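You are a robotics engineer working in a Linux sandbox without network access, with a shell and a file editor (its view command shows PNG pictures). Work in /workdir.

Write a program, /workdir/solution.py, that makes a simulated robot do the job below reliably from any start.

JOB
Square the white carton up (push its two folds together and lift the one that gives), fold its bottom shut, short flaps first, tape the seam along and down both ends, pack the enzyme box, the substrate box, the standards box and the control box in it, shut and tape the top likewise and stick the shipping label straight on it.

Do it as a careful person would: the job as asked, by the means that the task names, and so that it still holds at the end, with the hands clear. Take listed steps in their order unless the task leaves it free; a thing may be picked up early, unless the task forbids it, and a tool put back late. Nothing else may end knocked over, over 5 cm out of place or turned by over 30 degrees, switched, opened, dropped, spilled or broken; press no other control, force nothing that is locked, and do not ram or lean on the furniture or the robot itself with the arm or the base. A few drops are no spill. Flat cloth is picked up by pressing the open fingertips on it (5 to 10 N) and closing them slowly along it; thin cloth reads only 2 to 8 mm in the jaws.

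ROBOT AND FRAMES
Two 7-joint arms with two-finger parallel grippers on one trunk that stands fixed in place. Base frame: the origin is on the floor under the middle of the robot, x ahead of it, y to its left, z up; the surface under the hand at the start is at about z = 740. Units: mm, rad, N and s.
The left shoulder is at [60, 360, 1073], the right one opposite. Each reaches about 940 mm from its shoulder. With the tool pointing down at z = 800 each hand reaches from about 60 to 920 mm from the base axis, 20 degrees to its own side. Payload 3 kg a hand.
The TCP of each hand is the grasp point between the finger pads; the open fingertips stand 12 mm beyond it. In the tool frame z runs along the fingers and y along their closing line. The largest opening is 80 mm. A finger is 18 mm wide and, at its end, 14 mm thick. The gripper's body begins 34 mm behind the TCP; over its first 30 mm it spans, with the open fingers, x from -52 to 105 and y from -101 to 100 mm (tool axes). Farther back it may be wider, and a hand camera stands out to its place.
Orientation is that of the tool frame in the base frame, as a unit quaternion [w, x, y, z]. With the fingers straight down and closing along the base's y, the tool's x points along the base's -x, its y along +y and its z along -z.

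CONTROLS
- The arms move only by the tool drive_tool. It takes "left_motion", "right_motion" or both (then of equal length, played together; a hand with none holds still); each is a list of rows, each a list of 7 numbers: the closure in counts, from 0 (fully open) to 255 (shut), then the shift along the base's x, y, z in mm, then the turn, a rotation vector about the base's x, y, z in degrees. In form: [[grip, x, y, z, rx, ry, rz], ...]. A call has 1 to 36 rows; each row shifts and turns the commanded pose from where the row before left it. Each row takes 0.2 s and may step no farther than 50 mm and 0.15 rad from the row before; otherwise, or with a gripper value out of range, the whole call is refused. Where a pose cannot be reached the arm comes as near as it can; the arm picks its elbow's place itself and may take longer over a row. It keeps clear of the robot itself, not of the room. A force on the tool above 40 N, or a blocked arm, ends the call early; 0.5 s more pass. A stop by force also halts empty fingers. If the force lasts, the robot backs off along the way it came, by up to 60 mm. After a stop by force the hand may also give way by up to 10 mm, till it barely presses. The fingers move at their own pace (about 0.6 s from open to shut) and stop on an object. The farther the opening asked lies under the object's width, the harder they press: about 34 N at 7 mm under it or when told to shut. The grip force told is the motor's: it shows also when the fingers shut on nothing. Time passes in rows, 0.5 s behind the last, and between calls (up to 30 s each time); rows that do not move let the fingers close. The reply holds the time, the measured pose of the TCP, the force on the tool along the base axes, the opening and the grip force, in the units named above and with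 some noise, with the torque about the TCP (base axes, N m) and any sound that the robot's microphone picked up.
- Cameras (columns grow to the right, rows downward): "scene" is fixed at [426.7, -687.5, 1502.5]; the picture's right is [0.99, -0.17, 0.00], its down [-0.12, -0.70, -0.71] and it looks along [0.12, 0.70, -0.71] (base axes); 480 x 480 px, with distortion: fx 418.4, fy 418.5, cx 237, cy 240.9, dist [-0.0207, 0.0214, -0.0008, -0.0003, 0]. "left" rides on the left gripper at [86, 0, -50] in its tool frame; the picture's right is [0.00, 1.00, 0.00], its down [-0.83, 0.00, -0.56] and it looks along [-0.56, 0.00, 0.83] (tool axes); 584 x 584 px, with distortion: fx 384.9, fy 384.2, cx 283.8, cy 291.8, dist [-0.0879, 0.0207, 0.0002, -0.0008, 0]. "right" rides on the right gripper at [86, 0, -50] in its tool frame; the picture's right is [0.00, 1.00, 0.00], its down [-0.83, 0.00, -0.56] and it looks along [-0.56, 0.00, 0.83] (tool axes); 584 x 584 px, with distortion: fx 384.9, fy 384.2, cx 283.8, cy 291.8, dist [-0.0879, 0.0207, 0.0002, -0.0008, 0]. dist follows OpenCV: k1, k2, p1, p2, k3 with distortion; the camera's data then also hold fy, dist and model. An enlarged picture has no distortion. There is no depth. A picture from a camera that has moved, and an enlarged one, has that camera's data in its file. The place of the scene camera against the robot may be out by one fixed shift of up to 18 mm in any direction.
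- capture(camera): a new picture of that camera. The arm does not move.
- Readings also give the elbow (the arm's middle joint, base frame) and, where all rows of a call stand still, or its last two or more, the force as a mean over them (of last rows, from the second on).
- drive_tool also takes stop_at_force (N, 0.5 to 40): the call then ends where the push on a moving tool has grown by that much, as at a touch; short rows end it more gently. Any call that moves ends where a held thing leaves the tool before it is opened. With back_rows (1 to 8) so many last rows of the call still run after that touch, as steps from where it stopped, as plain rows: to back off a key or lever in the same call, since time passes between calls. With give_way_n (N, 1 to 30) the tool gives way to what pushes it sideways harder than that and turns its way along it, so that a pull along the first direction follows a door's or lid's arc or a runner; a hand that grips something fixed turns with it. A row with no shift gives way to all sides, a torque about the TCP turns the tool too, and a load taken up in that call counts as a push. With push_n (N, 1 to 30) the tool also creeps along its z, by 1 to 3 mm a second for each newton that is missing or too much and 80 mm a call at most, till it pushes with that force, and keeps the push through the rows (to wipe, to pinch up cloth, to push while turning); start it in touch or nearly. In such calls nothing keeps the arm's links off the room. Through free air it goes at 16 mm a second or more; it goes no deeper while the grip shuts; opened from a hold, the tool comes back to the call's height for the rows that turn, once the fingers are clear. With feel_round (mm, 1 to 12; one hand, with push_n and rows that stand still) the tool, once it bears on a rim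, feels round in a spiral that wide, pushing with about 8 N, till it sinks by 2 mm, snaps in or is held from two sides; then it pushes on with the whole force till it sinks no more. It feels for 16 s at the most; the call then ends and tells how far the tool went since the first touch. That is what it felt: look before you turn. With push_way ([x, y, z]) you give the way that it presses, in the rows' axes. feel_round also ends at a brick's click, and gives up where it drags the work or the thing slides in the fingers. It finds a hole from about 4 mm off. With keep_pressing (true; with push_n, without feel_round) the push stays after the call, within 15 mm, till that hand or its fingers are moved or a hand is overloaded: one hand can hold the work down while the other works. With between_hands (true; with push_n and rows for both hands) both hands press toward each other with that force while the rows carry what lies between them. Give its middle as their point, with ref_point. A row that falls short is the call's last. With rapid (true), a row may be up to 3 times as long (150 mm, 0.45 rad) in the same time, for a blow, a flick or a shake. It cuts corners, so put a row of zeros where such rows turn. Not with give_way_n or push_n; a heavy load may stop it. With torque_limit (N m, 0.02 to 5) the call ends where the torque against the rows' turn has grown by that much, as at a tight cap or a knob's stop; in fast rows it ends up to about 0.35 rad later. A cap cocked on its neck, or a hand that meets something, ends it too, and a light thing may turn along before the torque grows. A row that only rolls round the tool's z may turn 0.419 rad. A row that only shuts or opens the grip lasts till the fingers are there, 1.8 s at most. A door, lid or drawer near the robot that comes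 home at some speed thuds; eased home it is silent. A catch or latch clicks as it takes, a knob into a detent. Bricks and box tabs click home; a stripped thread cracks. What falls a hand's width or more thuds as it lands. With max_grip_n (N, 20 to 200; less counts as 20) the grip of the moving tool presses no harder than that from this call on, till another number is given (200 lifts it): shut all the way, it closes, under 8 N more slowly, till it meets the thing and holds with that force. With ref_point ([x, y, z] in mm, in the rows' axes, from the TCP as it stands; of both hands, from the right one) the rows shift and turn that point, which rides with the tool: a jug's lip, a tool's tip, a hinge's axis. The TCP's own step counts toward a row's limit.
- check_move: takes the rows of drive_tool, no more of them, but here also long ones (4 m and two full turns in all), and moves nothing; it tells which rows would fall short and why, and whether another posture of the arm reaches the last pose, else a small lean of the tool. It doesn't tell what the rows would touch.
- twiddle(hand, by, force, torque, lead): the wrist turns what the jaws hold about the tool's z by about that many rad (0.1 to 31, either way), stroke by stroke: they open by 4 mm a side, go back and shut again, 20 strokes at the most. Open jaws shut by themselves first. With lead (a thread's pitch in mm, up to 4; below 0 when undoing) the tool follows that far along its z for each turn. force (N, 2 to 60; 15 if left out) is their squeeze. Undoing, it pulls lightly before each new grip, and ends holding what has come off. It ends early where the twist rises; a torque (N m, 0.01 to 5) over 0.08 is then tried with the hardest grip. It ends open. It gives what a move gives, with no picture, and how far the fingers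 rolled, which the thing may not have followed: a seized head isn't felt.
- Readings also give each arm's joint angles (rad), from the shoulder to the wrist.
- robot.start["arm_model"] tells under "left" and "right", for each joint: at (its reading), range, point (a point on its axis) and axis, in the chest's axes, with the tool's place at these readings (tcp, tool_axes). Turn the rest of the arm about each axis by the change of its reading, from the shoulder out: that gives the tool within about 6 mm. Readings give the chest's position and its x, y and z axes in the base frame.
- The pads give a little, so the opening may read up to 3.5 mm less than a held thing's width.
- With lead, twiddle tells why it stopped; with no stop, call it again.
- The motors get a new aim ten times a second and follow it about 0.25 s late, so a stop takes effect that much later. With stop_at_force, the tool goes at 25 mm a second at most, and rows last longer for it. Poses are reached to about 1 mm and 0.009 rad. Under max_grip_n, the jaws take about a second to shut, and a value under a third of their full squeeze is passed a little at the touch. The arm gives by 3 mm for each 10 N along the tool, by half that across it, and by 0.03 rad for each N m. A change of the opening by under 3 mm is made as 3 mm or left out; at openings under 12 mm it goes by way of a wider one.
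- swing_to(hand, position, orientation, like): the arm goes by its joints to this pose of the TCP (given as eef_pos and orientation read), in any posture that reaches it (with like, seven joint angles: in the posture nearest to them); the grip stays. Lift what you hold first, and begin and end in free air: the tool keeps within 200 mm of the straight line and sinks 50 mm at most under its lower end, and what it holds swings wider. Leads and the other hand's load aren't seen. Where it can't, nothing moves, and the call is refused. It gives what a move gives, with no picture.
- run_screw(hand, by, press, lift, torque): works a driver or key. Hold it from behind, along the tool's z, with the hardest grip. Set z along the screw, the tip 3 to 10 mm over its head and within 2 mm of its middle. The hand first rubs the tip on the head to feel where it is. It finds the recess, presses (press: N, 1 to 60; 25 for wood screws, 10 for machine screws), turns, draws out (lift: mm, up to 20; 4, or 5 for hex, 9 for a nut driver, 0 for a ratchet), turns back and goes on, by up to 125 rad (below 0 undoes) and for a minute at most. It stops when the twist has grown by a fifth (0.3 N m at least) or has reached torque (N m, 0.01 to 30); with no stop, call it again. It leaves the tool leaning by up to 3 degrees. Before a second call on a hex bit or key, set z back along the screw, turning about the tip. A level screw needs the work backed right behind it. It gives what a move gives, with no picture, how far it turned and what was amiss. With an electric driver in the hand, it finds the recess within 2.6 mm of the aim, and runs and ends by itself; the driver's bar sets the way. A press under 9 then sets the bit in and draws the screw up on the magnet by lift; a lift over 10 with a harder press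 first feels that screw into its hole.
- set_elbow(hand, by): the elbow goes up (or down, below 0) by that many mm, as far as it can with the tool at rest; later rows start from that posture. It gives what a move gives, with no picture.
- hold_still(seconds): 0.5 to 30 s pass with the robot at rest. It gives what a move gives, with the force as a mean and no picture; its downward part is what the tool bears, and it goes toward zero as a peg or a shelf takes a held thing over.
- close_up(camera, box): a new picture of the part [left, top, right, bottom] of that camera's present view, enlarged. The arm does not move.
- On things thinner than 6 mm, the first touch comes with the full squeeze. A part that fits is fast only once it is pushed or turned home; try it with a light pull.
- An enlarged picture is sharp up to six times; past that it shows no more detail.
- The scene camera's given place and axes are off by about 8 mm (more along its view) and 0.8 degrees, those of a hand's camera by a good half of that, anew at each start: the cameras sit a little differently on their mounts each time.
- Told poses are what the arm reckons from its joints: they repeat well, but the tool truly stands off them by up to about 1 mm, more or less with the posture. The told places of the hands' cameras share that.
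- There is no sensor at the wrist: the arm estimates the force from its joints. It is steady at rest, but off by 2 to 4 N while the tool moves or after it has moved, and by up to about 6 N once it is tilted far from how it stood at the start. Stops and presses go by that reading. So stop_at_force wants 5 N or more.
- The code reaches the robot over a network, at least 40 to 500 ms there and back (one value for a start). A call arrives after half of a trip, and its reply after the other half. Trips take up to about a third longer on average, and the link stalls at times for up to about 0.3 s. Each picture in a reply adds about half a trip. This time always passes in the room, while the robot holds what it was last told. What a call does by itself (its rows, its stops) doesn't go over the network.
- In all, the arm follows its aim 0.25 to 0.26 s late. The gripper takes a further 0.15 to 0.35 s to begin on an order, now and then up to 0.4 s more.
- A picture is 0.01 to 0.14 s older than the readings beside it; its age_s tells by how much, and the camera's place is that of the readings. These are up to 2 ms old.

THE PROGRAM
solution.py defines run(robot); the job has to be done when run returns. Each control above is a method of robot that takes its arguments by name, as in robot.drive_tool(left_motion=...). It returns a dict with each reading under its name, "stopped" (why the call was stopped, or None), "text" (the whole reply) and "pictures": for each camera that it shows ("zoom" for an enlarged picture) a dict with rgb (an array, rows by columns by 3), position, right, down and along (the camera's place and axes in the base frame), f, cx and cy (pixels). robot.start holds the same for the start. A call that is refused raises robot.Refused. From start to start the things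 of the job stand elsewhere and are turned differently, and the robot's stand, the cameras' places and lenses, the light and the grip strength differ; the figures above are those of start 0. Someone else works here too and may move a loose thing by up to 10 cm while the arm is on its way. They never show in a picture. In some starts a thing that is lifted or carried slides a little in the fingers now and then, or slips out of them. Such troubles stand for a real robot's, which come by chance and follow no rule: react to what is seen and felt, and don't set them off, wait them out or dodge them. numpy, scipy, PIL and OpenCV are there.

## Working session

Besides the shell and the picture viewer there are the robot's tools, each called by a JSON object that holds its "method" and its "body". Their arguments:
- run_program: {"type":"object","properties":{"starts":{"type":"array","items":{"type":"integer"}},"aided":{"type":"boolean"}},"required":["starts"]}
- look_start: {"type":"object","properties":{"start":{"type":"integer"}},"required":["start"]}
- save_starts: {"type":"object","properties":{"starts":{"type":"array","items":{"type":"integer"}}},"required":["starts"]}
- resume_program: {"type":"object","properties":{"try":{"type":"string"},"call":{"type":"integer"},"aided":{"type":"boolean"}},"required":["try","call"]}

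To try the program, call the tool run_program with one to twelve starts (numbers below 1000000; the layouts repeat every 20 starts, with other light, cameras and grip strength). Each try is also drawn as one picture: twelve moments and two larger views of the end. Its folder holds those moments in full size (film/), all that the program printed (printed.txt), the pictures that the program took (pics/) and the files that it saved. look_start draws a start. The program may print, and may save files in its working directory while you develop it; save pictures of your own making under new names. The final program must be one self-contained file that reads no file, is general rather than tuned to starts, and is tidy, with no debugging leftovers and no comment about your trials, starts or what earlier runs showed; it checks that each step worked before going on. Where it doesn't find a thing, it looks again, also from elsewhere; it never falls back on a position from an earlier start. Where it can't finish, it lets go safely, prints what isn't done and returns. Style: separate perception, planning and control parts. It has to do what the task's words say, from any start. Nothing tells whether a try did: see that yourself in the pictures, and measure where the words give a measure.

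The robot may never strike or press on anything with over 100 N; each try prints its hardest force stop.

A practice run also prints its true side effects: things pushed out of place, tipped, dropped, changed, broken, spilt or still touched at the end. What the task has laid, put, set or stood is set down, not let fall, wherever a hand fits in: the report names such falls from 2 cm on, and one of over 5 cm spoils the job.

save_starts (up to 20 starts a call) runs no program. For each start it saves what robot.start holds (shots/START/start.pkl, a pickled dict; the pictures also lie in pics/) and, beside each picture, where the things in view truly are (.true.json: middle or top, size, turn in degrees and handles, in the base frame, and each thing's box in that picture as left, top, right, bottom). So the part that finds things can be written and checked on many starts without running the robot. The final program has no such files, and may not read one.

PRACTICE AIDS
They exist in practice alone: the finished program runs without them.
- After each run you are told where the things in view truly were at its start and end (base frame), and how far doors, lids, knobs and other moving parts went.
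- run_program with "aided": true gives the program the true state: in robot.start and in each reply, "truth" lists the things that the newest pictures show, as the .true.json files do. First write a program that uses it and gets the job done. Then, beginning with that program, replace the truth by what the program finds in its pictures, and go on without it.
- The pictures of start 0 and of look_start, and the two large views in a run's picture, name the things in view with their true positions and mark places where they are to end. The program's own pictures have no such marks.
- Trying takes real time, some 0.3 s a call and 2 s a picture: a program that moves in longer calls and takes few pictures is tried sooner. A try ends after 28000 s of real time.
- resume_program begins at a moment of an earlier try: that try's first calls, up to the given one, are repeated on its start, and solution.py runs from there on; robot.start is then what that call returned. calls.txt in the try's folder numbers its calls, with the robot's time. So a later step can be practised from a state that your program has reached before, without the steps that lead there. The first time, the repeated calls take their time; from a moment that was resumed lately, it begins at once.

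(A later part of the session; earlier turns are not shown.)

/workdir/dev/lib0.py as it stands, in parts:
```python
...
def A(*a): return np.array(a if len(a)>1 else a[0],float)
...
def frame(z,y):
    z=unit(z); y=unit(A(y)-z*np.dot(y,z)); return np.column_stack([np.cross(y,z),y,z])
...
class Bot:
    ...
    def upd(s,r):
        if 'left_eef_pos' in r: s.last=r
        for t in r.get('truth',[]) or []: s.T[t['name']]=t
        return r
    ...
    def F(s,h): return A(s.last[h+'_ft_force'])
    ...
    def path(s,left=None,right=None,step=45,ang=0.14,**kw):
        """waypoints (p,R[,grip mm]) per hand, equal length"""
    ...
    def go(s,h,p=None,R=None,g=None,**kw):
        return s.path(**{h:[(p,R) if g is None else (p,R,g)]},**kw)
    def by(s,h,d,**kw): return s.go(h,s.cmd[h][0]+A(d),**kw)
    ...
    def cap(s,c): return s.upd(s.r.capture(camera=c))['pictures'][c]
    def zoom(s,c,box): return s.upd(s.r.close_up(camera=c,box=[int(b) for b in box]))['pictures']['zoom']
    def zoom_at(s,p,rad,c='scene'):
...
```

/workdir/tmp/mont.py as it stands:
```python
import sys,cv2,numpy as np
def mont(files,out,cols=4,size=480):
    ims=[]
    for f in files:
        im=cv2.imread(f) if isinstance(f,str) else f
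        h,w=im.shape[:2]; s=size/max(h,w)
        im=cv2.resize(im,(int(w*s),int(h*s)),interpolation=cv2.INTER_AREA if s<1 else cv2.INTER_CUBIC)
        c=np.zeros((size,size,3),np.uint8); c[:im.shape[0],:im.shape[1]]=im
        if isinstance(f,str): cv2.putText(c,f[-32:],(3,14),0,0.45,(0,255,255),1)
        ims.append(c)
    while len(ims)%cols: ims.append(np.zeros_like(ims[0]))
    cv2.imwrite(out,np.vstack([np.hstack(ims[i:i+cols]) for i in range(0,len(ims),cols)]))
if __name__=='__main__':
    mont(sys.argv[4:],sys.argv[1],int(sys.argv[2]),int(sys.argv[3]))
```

{"method": "run_program", "body": {"starts": [12], "aided": true}}

```text
start 12: the program ran to its end; ended at 20 s after 12 calls; force stops 0; side effects: none; picture: runs/005_start12/film.png
truly, at the start (base frame, mm): white carton middle [581.0, 90.0, 742.0], turned -93.0 degrees; enzyme box middle [472.0, 345.0, 758.0], turned 0.0 degrees; white carton inside top [537.0, 92.0, 828.0], turned -93.0 degrees; substrate box middle [620.0, 319.0, 759.0], turned 176.0 degrees; standards box middle [734.0, 297.0, 757.0], turned 45.0 degrees; control box middle [542.0, 499.0, 756.0], turned -172.0 degrees; white carton back top flap middle [666.0, -85.0, 752.0], turned to 0.0 degrees (shut 90.0, open 0.0); white carton back wall middle [572.0, -80.0, 752.0], turned to 178.0 degrees (shut 90.0, open 0.0); leaflet middle [885.0, -17.0, 873.0], turned -89.0 degrees; blue tape gun middle [664.0, -334.0, 769.0], turned 0.0 degrees; white carton left bottom flap middle [494.0, 130.0, 749.0], turned to 0.0 degrees (shut 90.0, open 0.0); white carton left wall middle [583.0, 125.0, 749.0], turned to 2.0 degrees (shut 90.0, open 0.0); white carton back bottom flap middle [478.0, -75.0, 752.0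], turned to 0.0 degrees (shut 90.0, open 0.0); white carton front bottom flap middle [488.0, 95.0, 742.0], turned to 0.0 degrees (shut 90.0, open 0.0); white carton front top flap middle [675.0, 85.0, 742.0], turned to 0.0 degrees (shut 90.0, open 0.0); white carton left top flap middle [673.0, 120.0, 749.0], turned to 0.0 degrees (shut 90.0, open 0.0)
truly, at the end (base frame, mm): white carton middle [581.0, 90.0, 742.0], turned -93.0 degrees; enzyme box middle [472.0, 345.0, 758.0], turned 0.0 degrees; white carton inside top [537.0, 92.0, 828.0], turned -93.0 degrees; substrate box middle [620.0, 319.0, 759.0], turned 176.0 degrees; standards box middle [734.0, 297.0, 757.0], turned 45.0 degrees; control box middle [542.0, 499.0, 756.0], turned -172.0 degrees; white carton left bottom flap middle [494.0, 130.0, 749.0], turned to 0.0 degrees (shut 90.0, open 0.0); white carton left wall middle [583.0, 125.0, 749.0], turned to 2.0 degrees (shut 90.0, open 0.0); white carton front bottom flap middle [488.0, 95.0, 742.0], turned to 0.0 degrees (shut 90.0, open 0.0); white carton left top flap middle [673.0, 120.0, 749.0], turned to 0.0 degrees (shut 90.0, open 0.0); white carton front top flap middle [675.0, 85.0, 742.0], turned to 0.0 degrees (shut 90.0, open 0.0); white carton back bottom flap middle [478.0, -75.0, 752.0], turned to 0.0 degrees (shut 90.0, open 0.0); white carton back wall middle [572.0, -80.0, 752.0], turned to 178.0 degrees (shut 90.0, open 0.0); white carton back top flap middle [666.0, -85.0, 752.0], turned to 0.0 degrees (shut 90.0, open 0.0); blue tape gun middle [664.0, -334.0, 769.0], turned 0.0 degrees; leaflet middle [885.0, -17.0, 873.0], turned -89.0 degrees
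truly, parts that move: white carton back top flap turns from 90 (shut) to 0 (open) degrees: 0 at the start, 0 to 0 on the way, 0 at the end; white carton back wall turns from 90 (shut) to 0 (open) degrees: 178 at the start, 178 to 178 on the way, 178 at the end; white carton left bottom flap turns from 90 (shut) to 0 (open) degrees: 0 at the start, 0 to 0 on the way, 0 at the end; white carton left wall turns from 90 (shut) to 0 (open) degrees: 2 at the start, 2 to 2 on the way, 2 at the end; white carton back bottom flap turns from 90 (shut) to 0 (open) degrees: 0 at the start, 0 to 0 on the way, 0 at the end; white carton front bottom flap turns from 90 (shut) to 0 (open) degrees: 0 at the start, 0 to 0 on the way, 0 at the end; white carton front top flap turns from 90 (shut) to 0 (open) degrees: 0 at the start, 0 to 0 on the way, 0 at the end; white carton left top flap turns from 90 (shut) to 0 (open) degrees: 0 at the start, 0 to 0 on the way, 0 at the end
 t=5.7  
   l p[520.  151.  950.1] d[0.  1.  0.1] F[-1.4 -2.2 -0.1] T[0.32, -0.18, -0.19] w80.0 q[0.19, 0.05, 0.24, 2.35, -0.02, 0.74, 0.44] 
   r p[ 519.9 -210.4 1064. ] d[-0.1 -0.1  1. ] F[0.1 0.1 0.3] T[-0.14, -0.07, 0.07] w80.0 q[0.09, -0.15, -0.07, 2.4, 1.09, 1.19, -2.15]
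 t=10.2  
   l p[520.6 150.  950.2] d[0.6 0.  0.2] F[1.1 0.9 0.7] T[-0.16, 0.12, 0.01] w80.0 q[0.23, 0.05, 0.2, 2.35, -0.02, 0.74, 2.01] 
   r p[ 520.1 -210.4 1063.7] d[ 0.1 -0.1  0.7] F[-0.3 -0.2 -0.5] T[-0.1, -0.09, 0.05] w80.0 q[0.09, -0.15, -0.07, 2.4, 1.09, 1.19, -2.15]
 t=12.7  
   l p[520.6 150.  950.2] d[0.6 0.  0.2] F[1.2 0.9 0.7] T[-0.16, 0.13, 0.01] w0.0 q[0.23, 0.05, 0.2, 2.35, -0.02, 0.74, 2.01] 
   r p[ 520.2 -210.4 1063.6] d[ 0.2 -0.1  0.6] F[-0.2 -0.4 -0.4] T[-0.1, -0.08, 0.05] w80.0 q[0.09, -0.15, -0.07, 2.4, 1.09, 1.19, -2.15]
 t=19.2  
   l p[520.5 149.7 950.2] d[ 0.5 -0.3  0.2] F[-0.7  1.5  0.6] T[-0.29, 0.03, -0.06] w40.0 q[0.15, 0.05, 0.28, 2.35, -0.02, 0.75, -1.13] 
   r p[ 520.2 -210.4 1063.6] d[ 0.2 -0.1  0.6] F[-0.2 -0.3 -0.7] T[-0.08, -0.08, 0.06] w80.0 q[0.09, -0.15, -0.07, 2.4, 1.09, 1.19, -2.15]
```

```bash
cd /workdir/runs/005_start12; cat > /workdir/tmp/g.py <<'E'
import cv2,json,glob,numpy as np,sys
sys.path.insert(0,'/workdir/tmp'); from mont import mont
ims=[]
for f in sorted(glob.glob('pics/*zoom.png')):
    im=cv2.imread(f); c=json.load(open(f[:-3]+'json')); C=np.array([c['right'],c['down'],c['along']]); o=np.array(c['position'])
    def pr(p): v=C@(np.array(p)-o); return (int(c['cx']+c['f']*v[0]/v[2]),int(c['cy']+c['f']*v[1]/v[2]))
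    st=50 if c['f']<1200 else 10
    ov=im.copy()
    for k in range(-300,301,st):
        cv2.line(ov,pr((520+k,150,900)),pr((520+k,150,1250)),(0,255,0) if k else (0,0,255),1)
        cv2.line(ov,pr((320,150,950+k)),pr((720,150,950+k)),(0,255,0) if k else (0,0,255),1)
    ims.append(cv2.addWeighted(im,.65,ov,.35,0))
mont(ims,'/workdir/tmp/m1.jpg',3,584)
E
python3 /workdir/tmp/g.py
```

```text
(no output)
```

View /workdir/tmp/m1.jpg

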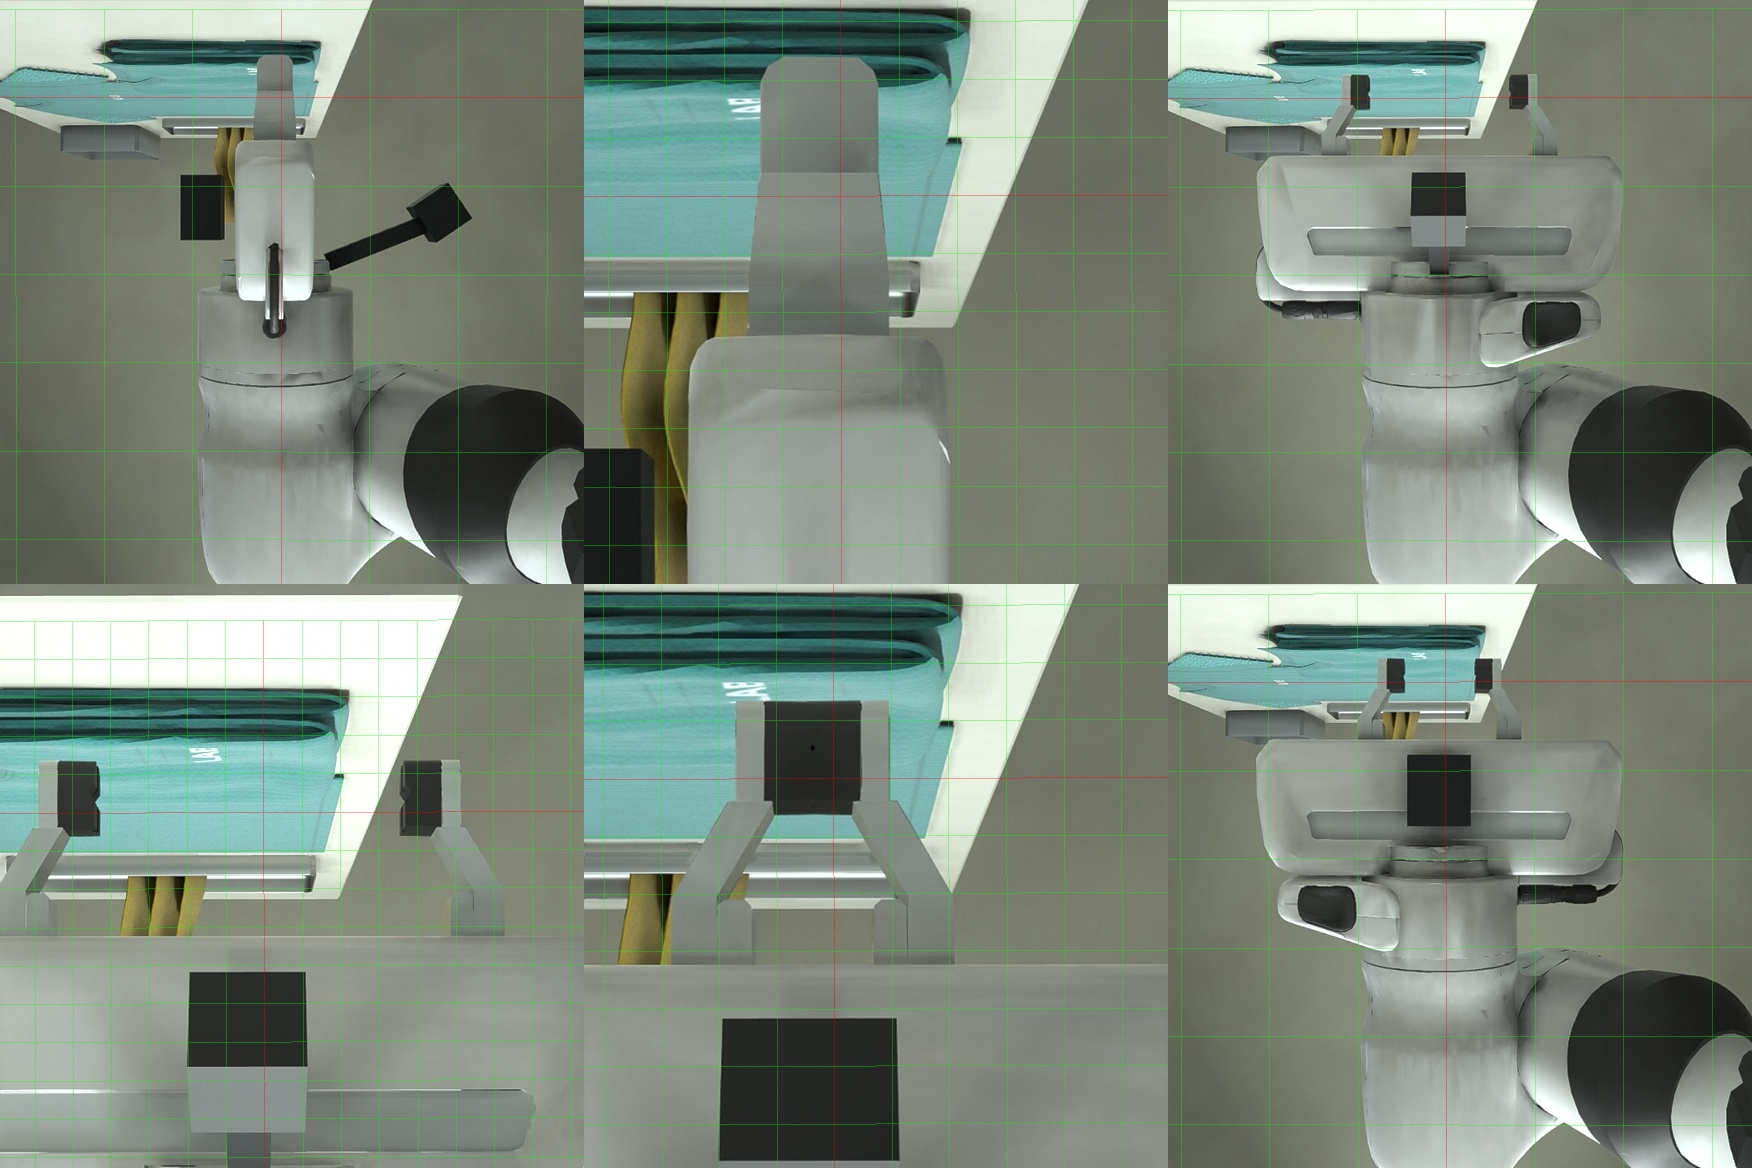

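```bash
cd /workdir; cat >> dev/lib0.py <<'E'
    def cs(s,tag=''):
        now={t['name'] for t in s.last.get('truth',[])}
        c=s.T['white carton']
        print(tag,f"t={s.last['time']}",s.last['stopped'] or '','carton',c['centre'],c['yaw'],c['tilt'],' '.join(''.join(w[0] for w in n.split()[2:])+f"={t['now']:.0f}" for n,t in sorted(s.T.items()) if 'now' in t and n in now),'FL',s.F('left'),'FR',s.F('right'))
E
cat > dev/e3.py <<'E'
def lean(out,tilt):
    "camera on the 'out' side, hand leaning towards out"
    z=-Z*np.cos(np.radians(tilt))-out*np.sin(np.radians(tilt))
    return frame(z,np.cross(-Z,out))
def run(robot):
    b=Bot(robot)
    t=b.T['white carton']; c=A(t['centre']); c[2]=740; a=np.radians(t['yaw']); u=-A(np.cos(a),np.sin(a),0); v=A(-np.sin(a),np.cos(a),0)
    RL=lean(u,20); RR=lean(-u,20)
    def tip(p,R): return p-R@A(-9,0,10)
    b.path(left=[(tip(c+u*135+Z*120,RL),RL,50)],right=[(tip(c-u*305+Z*120,RR),RR,50)]); b.st()
    b.path(left=[(tip(c+u*135+Z*10,RL),RL,50)],right=[(tip(c-u*305+Z*10,RR),RR,50)],stop_at_force=8); b.st()
    b.cap('left'); b.cap('right'); b.zoom_at(c-u*80+Z*80,330)
E
./mk lib0.py e3.py; python3 - <<'E'
import json,numpy as np
for s in range(20):
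    T={}
    for c in ['scene','left','right']:
        for t in json.load(open(f'/workdir/shots/{s}/pics/000_{c}.true.json'))['things']: T[t['name']]=t
    t=T['white carton inside']; a=np.radians(t['yaw']); u=-np.array([np.cos(a),np.sin(a)]); v=np.array([-np.sin(a),np.cos(a)]); c=np.array(t['top'][:2])+45*v
    f=lambda n:(int((np.array(T[n]['centre'][:2])-c)@u),int((np.array(T[n]['centre'][:2])-c)@v)) if n in T else None
    print(s,(c-85*u).round(),t['yaw'],[f(n+' box') for n in('enzyme','substrate','standards','control')],f('blue tape gun'))
E
```

```text
0 [503.  42.] -99.0 [(262, -21), (221, 234), (325, 64), (43, 185)] None
1 [457. 137.] -98.0 [(241, 170), (355, -55), (359, 136), (186, -14)] (-371, 69)
2 [675. 139.] -87.0 [(218, -5), (364, 5), (291, -145), (224, 118)] (-353, -46)
3 [475. -23.] -87.0 [(206, -71), (319, 27), (11, 236), (182, 110)] (-358, 77)
4 [543.  -5.] -58.0 [(167, 134), (237, 284), (90, 215), (-52, 225)] (-347, -109)
5 [442.  48.] -109.0 [(181, 160), (226, -173), (-84, 212), (211, 12)] (-410, 105)
6 [519. 115.] -77.0 [(305, 168), (319, 65), (207, -59), (184, 290)] (-340, -37)
7 [438. 219.] -55.0 [(-85, 216), (156, 209), (186, 105), (-13, 330)] (-457, -206)
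8 [552.  84.] -88.0 [(182, -1), (288, -42), (138, 218), (208, 94)] (-354, 50)
9 [680.  79.] -67.0 [(267, -98), (226, 55), (241, 198), (145, 264)] (-372, -148)
10 [552.  27.] -123.0 [(15, -228), (207, -111), (207, -335), (197, 67)] (-313, 212)
11 [522.   9.] -73.0 [(235, 302), (181, 78), (-139, 256), (209, 191)] (-347, -46)
12 [577.   5.] -93.0 [(249, -123), (231, 26), (215, 141), (406, -61)] (-418, 104)
13 [440. 130.] -95.0 [(176, 171), (199, -86), (236, 63), (42, 220)] (-365, 152)
14 [550.  85.] -90.0 [(195, -67), (175, 176), (348, -1), (339, 146)] None
15 [500. -15.] -90.0 [(292, -135), (318, 229), (170, 70), (108, 188)] None
16 [487. -49.] -72.0 [(149, 190), (292, 352), (141, 296), (265, 66)] (-351, 42)
17 [554.  -9.] -106.0 [(234, 107), (381, -76), (392, 60), (256, 16)] None
18 [493.  77.] -87.0 [(90, 184), (285, 77), (-148, 220), (50, 275)] (-354, 67)
19 [473. 190.] -109.0 [(196, -156), (175, 180), (318, 59), (201, -11)] (-427, 206)
```

```bash
cd /workdir; cat > dev/e3.py <<'E'
def lean(out,tilt):
    "camera on the 'out' side, hand leaning towards out"
    z=-Z*np.cos(np.radians(tilt))-out*np.sin(np.radians(tilt))
    return frame(z,np.cross(-Z,out))
def run(robot):
    b=Bot(robot)
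    t=b.T['white carton']; c=A(t['centre']); c[2]=740; a=np.radians(t['yaw']); u=-A(np.cos(a),np.sin(a),0); v=A(-np.sin(a),np.cos(a),0)
    RL=lean(u,0); RR=lean(-u,10)
    def tip(p,R): return p-R@A(-9,0,6),R,50
    b.path(left=[tip(c+u*135+Z*120,RL)],right=[tip(c-u*305+Z*120,RR)]); b.st()
    b.path(left=[tip(c+u*128+Z*8,RL)],right=[tip(c-u*300+Z*10,RR)],stop_at_force=10); b.st()
    b.cap('left'); b.cap('right'); b.cap('scene')
    b.path(left=[tip(c+u*121+Z*8,RL)],right=[tip(c-u*292+Z*10,RR)]); b.cs()
    b.path(right=[tip(c-u*283+Z*10,RR)],stop_at_force=6,step=1); b.cs(); b.st()
    r=-(b.cmd['right'][0]+RR@A(-9,0,6)-c)@u-120; print('r',r)
    for th in (6,10,20,30,45,60,75,90):
        d=-u*np.cos(np.radians(th))+Z*np.sin(np.radians(th))
        k=np.clip((th-30)/60,0,1)
        RL=lean(u,45*k); RR=lean(-u,10+min(th,35))
        b.path(left=[tip(c+u*121+Z*8+d*50*k,RL)],right=[tip(c-u*120+Z*3+d*(r-min(th/2,15)),RR)],step=6,ang=.05); b.cs(th)
        if th in(20,90): b.cap('scene'); b.zoom_at(c-u*80+Z*80,330)
    b.path(left=[(b.cmd['left'][0]+u*60+Z*100,None)],right=[(b.cmd['right'][0]-u*120,None)],step=6); b.cs('rel')
    b.upd(robot.hold_still(seconds=5)); b.cs()
    b.cap('scene'); b.zoom_at(c-u*80+Z*80,330); b.cap('left'); b.cap('right')
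E
./mk lib0.py e3.py
cat > v <<'E'
#!/bin/bash
# v [cols size] : montage of the last run's pictures (regex filter in $F, run dir in $R)
cd /workdir/runs; d=${R:-$(ls -d * | sort -n | tail -1)}; cd $d*/pics
python3 /workdir/tmp/mont.py /workdir/tmp/m1.jpg ${1:-4} ${2:-400} $(ls *.png | grep -v ^000 | grep -E "${F:-.}" | sort -n | tail -${N:-24})
E
chmod +x v
```

```text
(no output)
```

{"method": "run_program", "body": {"starts": [12], "aided": true}}

```text
start 12: the program ran to its end; ended at 39 s after 25 calls; force stops 3, the hardest at 43 N; side effects: none; picture: runs/006_start12/film.png
truly, at the start (base frame, mm): white carton middle [581.0, 90.0, 742.0], turned -93.0 degrees; enzyme box middle [472.0, 345.0, 758.0], turned 0.0 degrees; white carton inside top [537.0, 92.0, 828.0], turned -93.0 degrees; substrate box middle [620.0, 319.0, 759.0], turned 176.0 degrees; standards box middle [734.0, 297.0, 757.0], turned 45.0 degrees; control box middle [542.0, 499.0, 756.0], turned -172.0 degrees; white carton back top flap middle [666.0, -85.0, 752.0], turned to 0.0 degrees (shut 90.0, open 0.0); white carton back wall middle [572.0, -80.0, 752.0], turned to 178.0 degrees (shut 90.0, open 0.0); leaflet middle [885.0, -17.0, 873.0], turned -89.0 degrees; blue tape gun middle [664.0, -334.0, 769.0], turned 0.0 degrees; white carton left bottom flap middle [494.0, 130.0, 749.0], turned to 0.0 degrees (shut 90.0, open 0.0); white carton left wall middle [583.0, 125.0, 749.0], turned to 2.0 degrees (shut 90.0, open 0.0); white carton back bottom flap middle [478.0, -75.0, 752.0], turned to 0.0 degrees (shut 90.0, open 0.0); white carton front bottom flap middle [488.0, 95.0, 742.0], turned to 0.0 degrees (shut 90.0, open 0.0); white carton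 front top flap middle [675.0, 85.0, 742.0], turned to 0.0 degrees (shut 90.0, open 0.0); white carton left top flap middle [673.0, 120.0, 749.0], turned to 0.0 degrees (shut 90.0, open 0.0)
truly, at the end (base frame, mm): white carton middle [587.0, 96.0, 742.0], turned -94.0 degrees; enzyme box middle [472.0, 345.0, 758.0], turned 0.0 degrees; white carton inside top [542.0, 99.0, 828.0], turned -94.0 degrees; substrate box middle [620.0, 319.0, 759.0], turned 176.0 degrees; standards box middle [734.0, 297.0, 757.0], turned 45.0 degrees; control box middle [542.0, 499.0, 756.0], turned -172.0 degrees; shipping label middle [581.0, -517.0, 815.0], turned -72.0 degrees; white carton right wall middle [571.0, -107.0, 760.0], turned to 12.2 degrees (shut 90.0, open 0.0); blue tape gun middle [664.0, -334.0, 769.0], turned 0.0 degrees; white carton left wall middle [590.0, 133.0, 764.0], turned to 12.2 degrees (shut 90.0, open 0.0); white carton back wall middle [574.0, -70.0, 782.0], turned to 167.8 degrees (shut 90.0, open 0.0); white carton right top flap middle [661.0, -114.0, 760.0], turned to -0.0 degrees (shut 90.0, open 0.0); white carton right bottom flap middle [482.0, -100.0, 760.0], turned to -0.0 degrees (shut 90.0, open 0.0); white carton left bottom flap middle [500.0, 140.0, 764.0], turned to 0.1 degrees (shut 90.0, open 0.0); white carton back top flap middle [668.0, -77.0, 782.0], turned to 0.0 degrees (shut 90.0, open 0.0); white carton left top flap middle [679.0, 126.0, 764.0], turned to 0.1 degrees (shut 90.0, open 0.0)
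truly, parts that move: white carton back top flap turns from 90 (shut) to 0 (open) degrees: 0 at the start, 0 to 0 on the way, 0 at the end; white carton back wall turns from 90 (shut) to 0 (open) degrees: 178 at the start, 111.6 to 178 on the way, 167.8 at the end; white carton left bottom flap turns from 90 (shut) to 0 (open) degrees: 0 at the start, 0 to 0.1 on the way, 0.1 at the end; white carton left wall turns from 90 (shut) to 0 (open) degrees: 2 at the start, 2 to 68.4 on the way, 12.2 at the end; white carton back bottom flap turns from 90 (shut) to 0 (open) degrees: 0 at the start, 0 to 0 on the way, 0 at the end; white carton front bottom flap turns from 90 (shut) to 0 (open) degrees: 0 at the start, 0 to 0.1 on the way, 0.1 at the end; white carton front top flap turns from 90 (shut) to 0 (open) degrees: 0 at the start, 0 to 0.1 on the way, 0.1 at the end; white carton left top flap turns from 90 (shut) to 0 (open) degrees: 0 at the start, 0 to 0.1 on the way, 0.1 at the end
[-0.4 -1.8  0.4]
 t=12.7 stopped in row 10 (right hand): the force on the tool changed by as much as was asked; the commanded pose now lies on the row's line, as far along as the tool got 
   l p[588.  222.6 754.7] d[0.2 2.8 0.7] F[ 0.   0.5 -2.6] T[-0.09, -0.03, -0.1] w50.0 q[0.17, 0.59, 0.07, 2.19, -0.11, 0.37, -1.29] 
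   r p[ 565.6 -206.2  754.5] d[0. 0. 0.] F[-0.4 -1.8  0.4] T[-0.09, 0.03, 0.11] w50.0 q[0.01, 0.57, 0.25, 2.28, 0.13, 0.26, -1.42]
r 166.69488307733468
6 t=14.0  carton [582.0, 96.0, 743.0] -93.0 1 bbf=0 btf=0 bw=178 fbf=0 ftf=0 lbf=0 ltf=0 lw=2 rbf=-0 rtf=-0 rw=2 FL [ 0.4  6.1 -0.4] FR [-0.9 -6.5 -0.3]
10 t=15.1  carton [582.0, 98.0, 742.0] -93.0 0 bbf=0 btf=0 bw=173 fbf=0 ftf=0 lbf=0 ltf=0 lw=7 rbf=-0 rtf=-0 rw=7 FL [0.7 8.1 0.9] FR [ -1.  -10.1  -1.1]
20 t=16.8  carton [583.0, 100.0, 742.0] -93.0 0 bbf=0 btf=0 bw=163 fbf=0 ftf=0 lbf=0 ltf=0 lw=17 rbf=-0 rtf=-0 rw=17 FL [-0.7 15.6  1. ] FR [ -0.7 -16.3   1.3]
30 t=19.1  carton [583.0, 103.0, 742.0] -93.0 0 bbf=0 btf=0 bw=154 fbf=0 ftf=0 lbf=0 ltf=0 lw=26 rbf=-0 rtf=-0 rw=26 FL [ 0.2 20.6  0.5] FR [ -2.6 -25.    8.4]
45 t=21.4  carton [585.0, 100.0, 746.0] -93.0 2 bbf=0 btf=0 bw=137 fbf=0 ftf=0 lbf=0 ltf=0 lw=44 rbf=-0 rtf=-0 rw=43 FL [-0.2 35.6  0.5] FR [ -2.2 -30.6  23.8]
60 t=22.4 stopped in row 2 (right hand): the force on the tool passed its limit at 41 N (the readings are from after the stop); the commanded pose is now the measured one carton [585.0, 101.0, 746.0] -93.0 2 bbf=0 btf=0 bw=137 fbf=0 ftf=0 lbf=0 ltf=0 lw=43 rbf=-0 rtf=-0 rw=43 FL [ 0.   2.3 -0.2] FR [-1.3 -2.7  0.9]
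75 t=24.6 stopped in row 8 (right hand): the force on the tool passed its limit at 41 N (the readings are from after the stop); the commanded pose is now the measured one carton [585.0, 101.0, 753.0] -93.0 5 bbf=0 btf=0 bw=123 fbf=0 ftf=0 lbf=0 ltf=0 lw=57 rbf=-0 rtf=-0 rw=57 FL [-0.5  2.5 -1.2] FR [ 0.3 -6.2  3.3]
90 t=26.6 stopped in row 7 (right hand): the force on the tool passed its limit at 43 N (the readings are from after the stop); the commanded pose is now the measured one carton [587.0, 103.0, 758.0] -92.0 8 bbf=0 btf=0 bw=112 fbf=0 ftf=0 lbf=0 ltf=0 lw=68 rbf=-0 rtf=-0 rw=68 FL [-1.7  2.7 -2. ] FR [ 1.  -3.9  3.2]
rel t=31.9  carton [587.0, 96.0, 742.0] -94.0 0 bbf=0 btf=0 bw=168 lbf=0 ltf=0 lw=12 rbf=-0 rtf=-0 rw=12 FL [ 0.3 -2.4 -0.1] FR [-0.6  0.9 -0.2]
 t=37.6  carton [587.0, 96.0, 742.0] -94.0 0 bbf=0 btf=0 bw=168 lbf=0 ltf=0 lw=12 rbf=-0 rtf=-0 rw=12 FL [ 0.1 -2.6 -0.1] FR [-0.8  0.9 -0.4]
```

```bash
cd /workdir; ./v
```

```text
(no output)
```

View /workdir/tmp/m1.jpg

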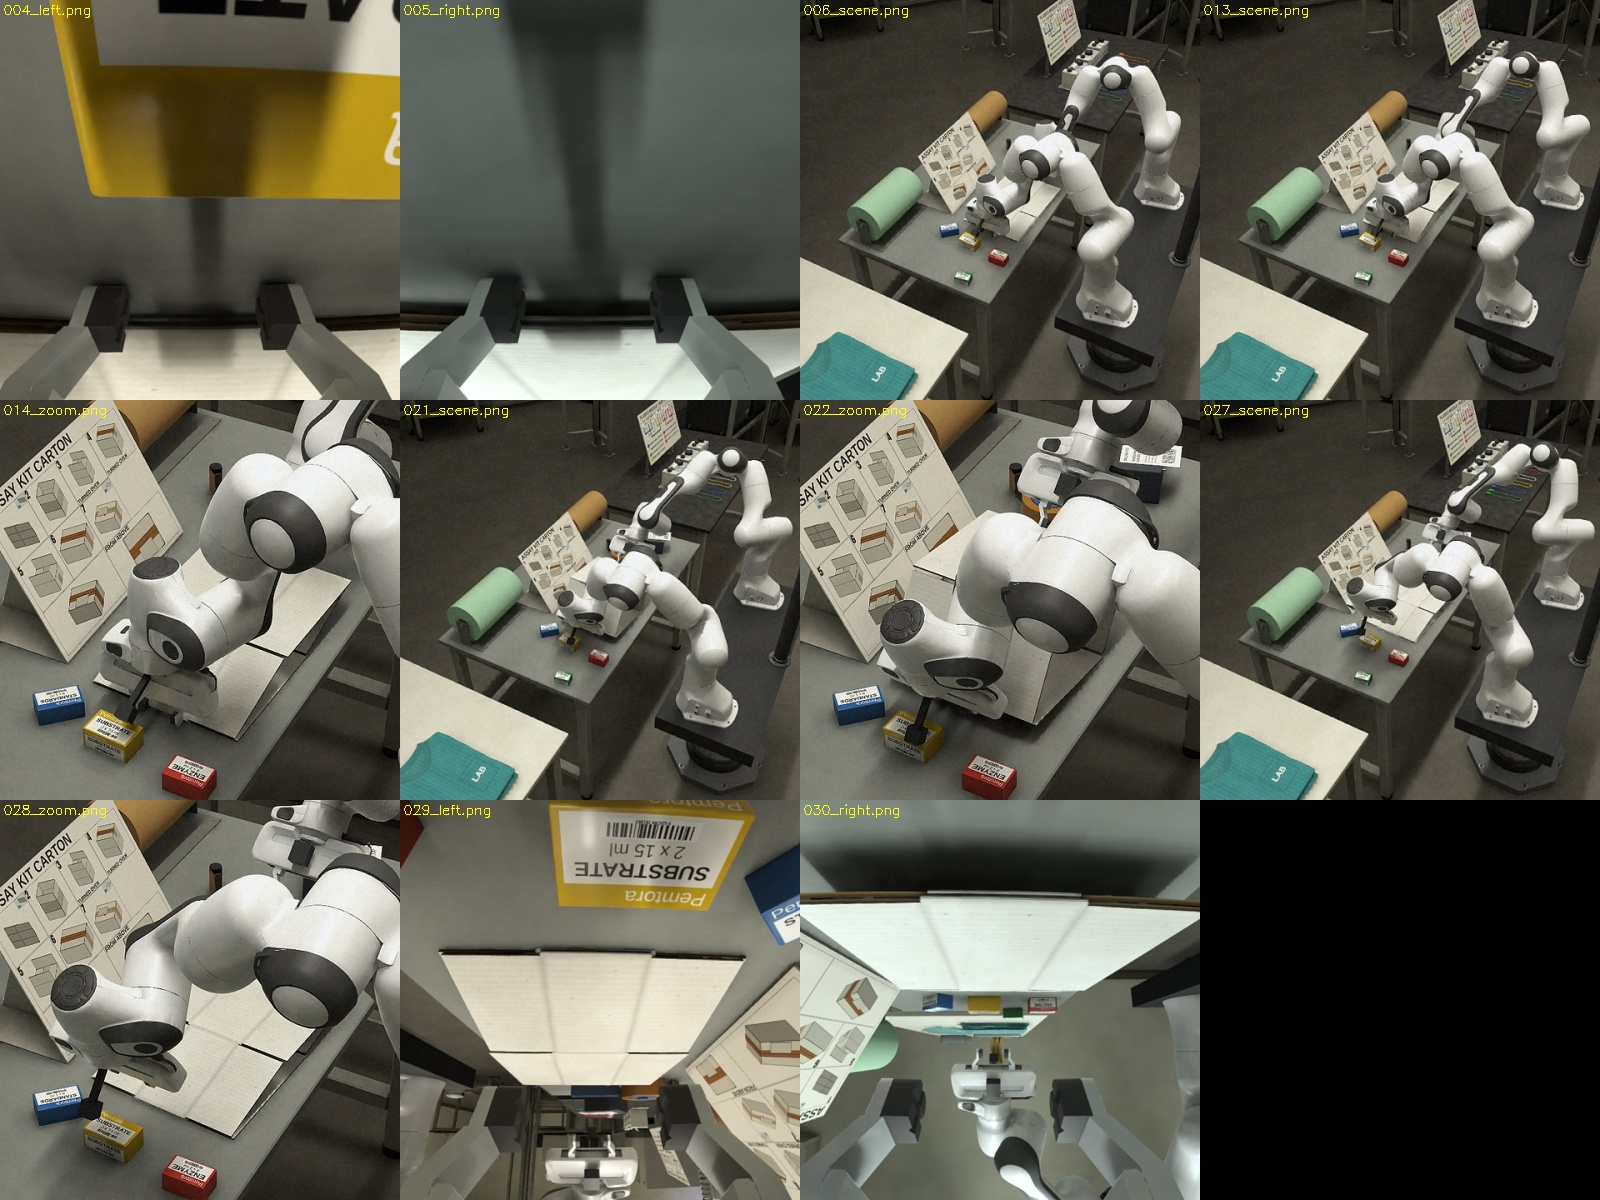

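```bash
cd /workdir; cat > dev/e3.py <<'E'
def lean(out,tilt):
    "camera on the 'out' side, hand leaning towards out"
    z=-Z*np.cos(np.radians(tilt))-out*np.sin(np.radians(tilt))
    return frame(z,np.cross(-Z,out))
def axes(b):
    t=b.T['white carton']; c=A(t['centre']); c[2]=740; a=np.radians(t['yaw']); return c,-A(np.cos(a),np.sin(a),0),A(-np.sin(a),np.cos(a),0)
def run(robot):
    b=Bot(robot); c,u,v=axes(b)
    RL=lean(u,0); RR=lean(-u,10)
    def tip(p,R,z=6): return p-R@A(-9,0,z),R,50
    D=lambda th:-u*np.cos(np.radians(th))+Z*np.sin(np.radians(th))
    b.path(left=[tip(c+u*135+Z*120,RL)],right=[tip(c-u*305+Z*120,RR)])
    b.path(left=[tip(c+u*128+Z*8,RL)],right=[tip(c-u*300+Z*10,RR)],step=15)
    c=c-u*40
    b.path(left=[tip(c+u*120+Z*8,RL)],right=[tip(c-u*294+Z*10,RR)],step=5); b.cs()
    b.path(right=[tip(c-u*283+Z*10,RR)],stop_at_force=6,step=1); b.cs()
    r=-(b.cmd['right'][0]+RR@A(-9,0,6)-c)@u-120; print('r',r)
    for th in (6,10,20,30,45,60,70,78):
        k=np.clip((th-30)/40,0,1)
        RL=lean(u,28*k); RR=lean(-u,10+15*k)
        b.path(left=[tip(c+u*120+Z*10,RL)],right=[tip(c-u*120+Z*3+D(th)*r,RR,6-min(th/3,8))],step=6,ang=.05); b.cs(th)
    RL=lean(u,0); top=lambda th:c+D(th)*170+Z*(7+12)
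    b.path(left=[(b.cmd['left'][0]+u*20+Z*50,None),(b.cmd['left'][0]+u*40+Z*220,None),(top(78)+Z*25,RL)],step=20); b.cs('left off')
    b.go('left',top(78)-Z*15,stop_at_force=5,step=2); b.cs('on top')
    b.by('right',-u*120,step=15); b.cs('right off')
    c,u,v=axes(b); th0=b.T['white carton left wall']['now']; off=b.cmd['left'][0]-top(th0); print(off)
    for T in (110,125,140):
        for th in np.arange(th0+10,T+9,10):
            th=min(th,T); b.path(left=[(top(x)+off,None) for x in np.linspace(th0,th,5)[1:]]); th0=th; b.cs(th)
        b.by('left',Z*90,step=4); b.cs('rel')
        b.upd(robot.hold_still(seconds=5)); b.cs(); b.zoom_at(c+Z*80,330)
        c,u,v=axes(b); th0=b.T['white carton left wall']['now']
        if th0<55: break
        off=A(0,0,0); b.go('left',top(th0)+Z*20); b.go('left',top(th0)-Z*4,stop_at_force=5,step=2); b.cs('on top'); off=b.cmd['left'][0]-top(th0)
E
sed -i "s/s.last\['stopped'\] or '','carton'/(s.last['stopped'] or '')[:60],'carton'/" dev/lib0.py
./mk lib0.py e3.py
cat > p <<'E'
#!/bin/bash
cd /workdir/runs; d=${R:-$(ls -d * | sort -n | tail -1)}; cat $d*/printed.txt
E
chmod +x p
```

```text
(no output)
```

{"method": "run_program", "body": {"starts": [12], "aided": true}}

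```text
start 12: the program ran to its end; ended at 65 s after 29 calls; force stops 0; side effects: none; picture: runs/007_start12/film.png
truly, at the start (base frame, mm): white carton middle [581.0, 90.0, 742.0], turned -93.0 degrees; enzyme box middle [472.0, 345.0, 758.0], turned 0.0 degrees; white carton inside top [537.0, 92.0, 828.0], turned -93.0 degrees; substrate box middle [620.0, 319.0, 759.0], turned 176.0 degrees; standards box middle [734.0, 297.0, 757.0], turned 45.0 degrees; control box middle [542.0, 499.0, 756.0], turned -172.0 degrees; white carton back top flap middle [666.0, -85.0, 752.0], turned to 0.0 degrees (shut 90.0, open 0.0); white carton back wall middle [572.0, -80.0, 752.0], turned to 178.0 degrees (shut 90.0, open 0.0); leaflet middle [885.0, -17.0, 873.0], turned -89.0 degrees; blue tape gun middle [664.0, -334.0, 769.0], turned 0.0 degrees; white carton left bottom flap middle [494.0, 130.0, 749.0], turned to 0.0 degrees (shut 90.0, open 0.0); white carton left wall middle [583.0, 125.0, 749.0], turned to 2.0 degrees (shut 90.0, open 0.0); white carton back bottom flap middle [478.0, -75.0, 752.0], turned to 0.0 degrees (shut 90.0, open 0.0); white carton front bottom flap middle [488.0, 95.0, 742.0], turned to 0.0 degrees (shut 90.0, open 0.0); white carton front top flap middle [675.0, 85.0, 742.0], turned to 0.0 degrees (shut 90.0, open 0.0); white carton left top flap middle [673.0, 120.0, 749.0], turned to 0.0 degrees (shut 90.0, open 0.0)
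truly, at the end (base frame, mm): white carton middle [580.0, 50.0, 742.0], turned -93.0 degrees; enzyme box middle [472.0, 345.0, 758.0], turned 0.0 degrees; white carton inside top [535.0, 52.0, 828.0], turned -93.0 degrees; substrate box middle [622.0, 329.0, 759.0], turned 174.0 degrees; standards box middle [734.0, 297.0, 757.0], turned 45.0 degrees; control box middle [542.0, 499.0, 756.0], turned -172.0 degrees; shipping label middle [581.0, -517.0, 815.0], turned -72.0 degrees; white carton right wall middle [569.0, -155.0, 745.0], turned to 2.0 degrees (shut 90.0, open 0.0); white carton back wall middle [571.0, -120.0, 752.0], turned to 178.0 degrees (shut 90.0, open 0.0); white carton right bottom flap middle [479.0, -150.0, 745.0], turned to -0.0 degrees (shut 90.0, open 0.0); white carton right top flap middle [659.0, -160.0, 745.0], turned to -0.0 degrees (shut 90.0, open 0.0); blue tape gun middle [664.0, -335.0, 769.0], turned 0.0 degrees; white carton back bottom flap middle [477.0, -115.0, 752.0], turned to 0.0 degrees (shut 90.0, open 0.0); white carton back top flap middle [665.0, -125.0, 752.0], turned to 0.0 degrees (shut 90.0, open 0.0); label feeder middle [606.0, -508.0, 777.0], turned -72.0 degrees; white carton front bottom flap middle [486.0, 55.0, 742.0], turned to 0.0 degrees (shut 90.0, open 0.0)
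truly, parts that move: white carton back top flap turns from 90 (shut) to 0 (open) degrees: 0 at the start, 0 to 0 on the way, 0 at the end; white carton back wall turns from 90 (shut) to 0 (open) degrees: 178 at the start, 178 to 178 on the way, 178 at the end; white carton left bottom flap turns from 90 (shut) to 0 (open) degrees: 0 at the start, 0 to 0 on the way, 0 at the end; white carton left wall turns from 90 (shut) to 0 (open) degrees: 2 at the start, 2 to 2 on the way, 2 at the end; white carton back bottom flap turns from 90 (shut) to 0 (open) degrees: 0 at the start, 0 to 0 on the way, 0 at the end; white carton front bottom flap turns from 90 (shut) to 0 (open) degrees: 0 at the start, 0 to 0 on the way, 0 at the end; white carton front top flap turns from 90 (shut) to 0 (open) degrees: 0 at the start, 0 to 0 on the way, 0 at the end; white carton left top flap turns from 90 (shut) to 0 (open) degrees: 0 at the start, 0 to 0 on the way, 0 at the end
0.9 -0.3 -0.6]
70 t=22.8  carton [580.0, 50.0, 742.0] -93.0 0 bbf=0 btf=0 bw=178 fbf=0 ftf=0 lbf=0 ltf=0 lw=2 FL [-4.8 -7.6 21.2] FR [ 0.2 -1.5 -1.2]
78 t=24.2  carton [580.0, 50.0, 742.0] -93.0 0 bbf=0 btf=0 bw=178 fbf=0 ftf=0 lbf=0 ltf=0 lw=2 FL [-4.4 -7.1 20.7] FR [-1.1 -1.3  0.1]
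left off t=29.6  carton [580.0, 50.0, 742.0] -93.0 0 bbf=0 btf=0 bw=178 fbf=0 ftf=0 lbf=0 ltf=0 lw=2 FL [ 0.1 -1.   0.4] FR [-1.5 -1.1 -0.4]
on top t=34.2  carton [580.0, 50.0, 742.0] -93.0 0 bbf=0 btf=0 bw=178 fbf=0 ftf=0 lbf=0 ltf=0 lw=2 FL [ 0.6 -0.7  1.3] FR [-1.1 -0.6 -0.5]
right off t=36.5  carton [580.0, 50.0, 742.0] -93.0 0 bbf=0 btf=0 bw=178 fbf=0 ftf=0 lbf=0 ltf=0 lw=2 FL [ 0.1 -0.1  1.2] FR [-0.6  0.3  0.5]
[  5.9 134.4 145.4]
12.0 t=38.0  carton [580.0, 50.0, 742.0] -93.0 0 bbf=0 btf=0 bw=178 fbf=0 ftf=0 lbf=0 ltf=0 lw=2 FL [-1.   1.2 -0.2] FR [-0.5  0.2  0.1]
22.0 t=39.5  carton [580.0, 50.0, 742.0] -93.0 0 bbf=0 btf=0 bw=178 fbf=0 ftf=0 lbf=0 ltf=0 lw=2 FL [ 0.6 -0.2  0.2] FR [-0.4  0.2  0.2]
32.0 t=41.2  carton [580.0, 50.0, 742.0] -93.0 0 bbf=0 btf=0 bw=178 fbf=0 ftf=0 lbf=0 ltf=0 lw=2 FL [ 0.1 -1.9 -1.2] FR [-0.4  0.2 -0.1]
42.0 t=43.0  carton [580.0, 50.0, 742.0] -93.0 0 bbf=0 btf=0 bw=178 fbf=0 ftf=0 lbf=0 ltf=0 lw=2 FL [-1.5  1.2  0.2] FR [-0.1  0.3 -0.2]
52.0 t=44.5  carton [580.0, 50.0, 742.0] -93.0 0 bbf=0 btf=0 bw=178 fbf=0 ftf=0 lbf=0 ltf=0 lw=2 FL [-1.3 -1.8 -0.1] FR [0.2 0.4 0.1]
62.0 t=46.0  carton [580.0, 50.0, 742.0] -93.0 0 bbf=0 btf=0 bw=178 fbf=0 ftf=0 lbf=0 ltf=0 lw=2 FL [-1.1 -1.4 -2.2] FR [-0.2  0.6  0.5]
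72.0 t=47.5  carton [580.0, 50.0, 742.0] -93.0 0 bbf=0 btf=0 bw=178 fbf=0 ftf=0 lbf=0 ltf=0 lw=2 FL [-1.5 -0.7 -0.6] FR [-0.7  0.2  0.4]
82.0 t=49.0  carton [580.0, 50.0, 742.0] -93.0 0 bbf=0 btf=0 bw=178 fbf=0 ftf=0 lbf=0 ltf=0 lw=2 FL [ 0.3 -1.4 -1.4] FR [-0.9  0.2  0.5]
92.0 t=50.5  carton [580.0, 50.0, 742.0] -93.0 0 bbf=0 btf=0 bw=178 fbf=0 ftf=0 lbf=0 ltf=0 lw=2 FL [ 0.  -0.8 -0.6] FR [ 0.2 -0.6  0.2]
102.0 t=52.0  carton [580.0, 50.0, 742.0] -93.0 0 bbf=0 btf=0 bw=178 fbf=0 ftf=0 lbf=0 ltf=0 lw=2 FL [-0.3 -0.9  0. ] FR [-0.1 -0.1 -0.4]
110 t=53.5  carton [580.0, 50.0, 742.0] -93.0 0 bbf=0 btf=0 bw=178 fbf=0 ftf=0 lbf=0 ltf=0 lw=2 FL [-0.2 -1.8 -1. ] FR [ 0.  -0.2 -0.1]
rel t=58.8  carton [580.0, 50.0, 742.0] -93.0 0 bbf=0 btf=0 bw=178 fbf=0 ftf=0 lbf=0 ltf=0 lw=2 FL [ 1.4 -1.2 -1.1] FR [-0.1 -0.2 -0.2]
 t=64.5  carton [580.0, 50.0, 742.0] -93.0 0 bbf=0 btf=0 bw=178 fbf=0 ftf=0 lbf=0 ltf=0 lw=2 FL [ 1.5 -0.9 -1.1] FR [-0.2 -0.1 -0.2]
```

```bash
cd /workdir; ./p | head -9 | sed -E 's/ (bbf|btf|bw|fbf|ftf|lbf|ltf)=[-0-9]+//g'
```

```text
 t=8.1  carton [580.0, 51.0, 742.0] -93.0 0 lw=2 FL [-0.3  3.4  0.1] FR [-0.6 -0.9 -1.4]
 t=10.9 stopped in row 11 (right hand): the force on the tool change carton [580.0, 52.0, 742.0] -93.0 0 lw=2 FL [-0.1  3.9  0.5] FR [ 0.  -2.3 -0.2]
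r 168.07435634893017
6 t=12.0  carton [580.0, 53.0, 742.0] -93.0 0 lw=2 FL [ 0.3  3.3 -1.1] FR [-0.5 -4.  -0.3]
10 t=13.1  carton [580.0, 52.0, 742.0] -93.0 0 lw=2 FL [ 0.9 -1.1 -0.3] FR [ 0.  -0.7 -0.8]
20 t=14.8  carton [580.0, 52.0, 742.0] -93.0 0 lw=2 FL [ 0.8 -0.2 -0.4] FR [ 0.1 -1.  -1.9]
30 t=16.5  carton [580.0, 52.0, 742.0] -93.0 0 lw=2 FL [ 0.7 -0.2 -0.5] FR [ 0.1 -0.8 -0.4]
45 t=18.8  carton [580.0, 50.0, 742.0] -93.0 0 lw=2 FL [-0.8 -1.3  0.5] FR [-0.4 -0.5 -0.3]
60 t=21.1  carton [580.0, 50.0, 742.0] -93.0 0 lw=2 FL [-1.7 -2.   6.5] FR [ 0.9 -0.3 -0.6]
```

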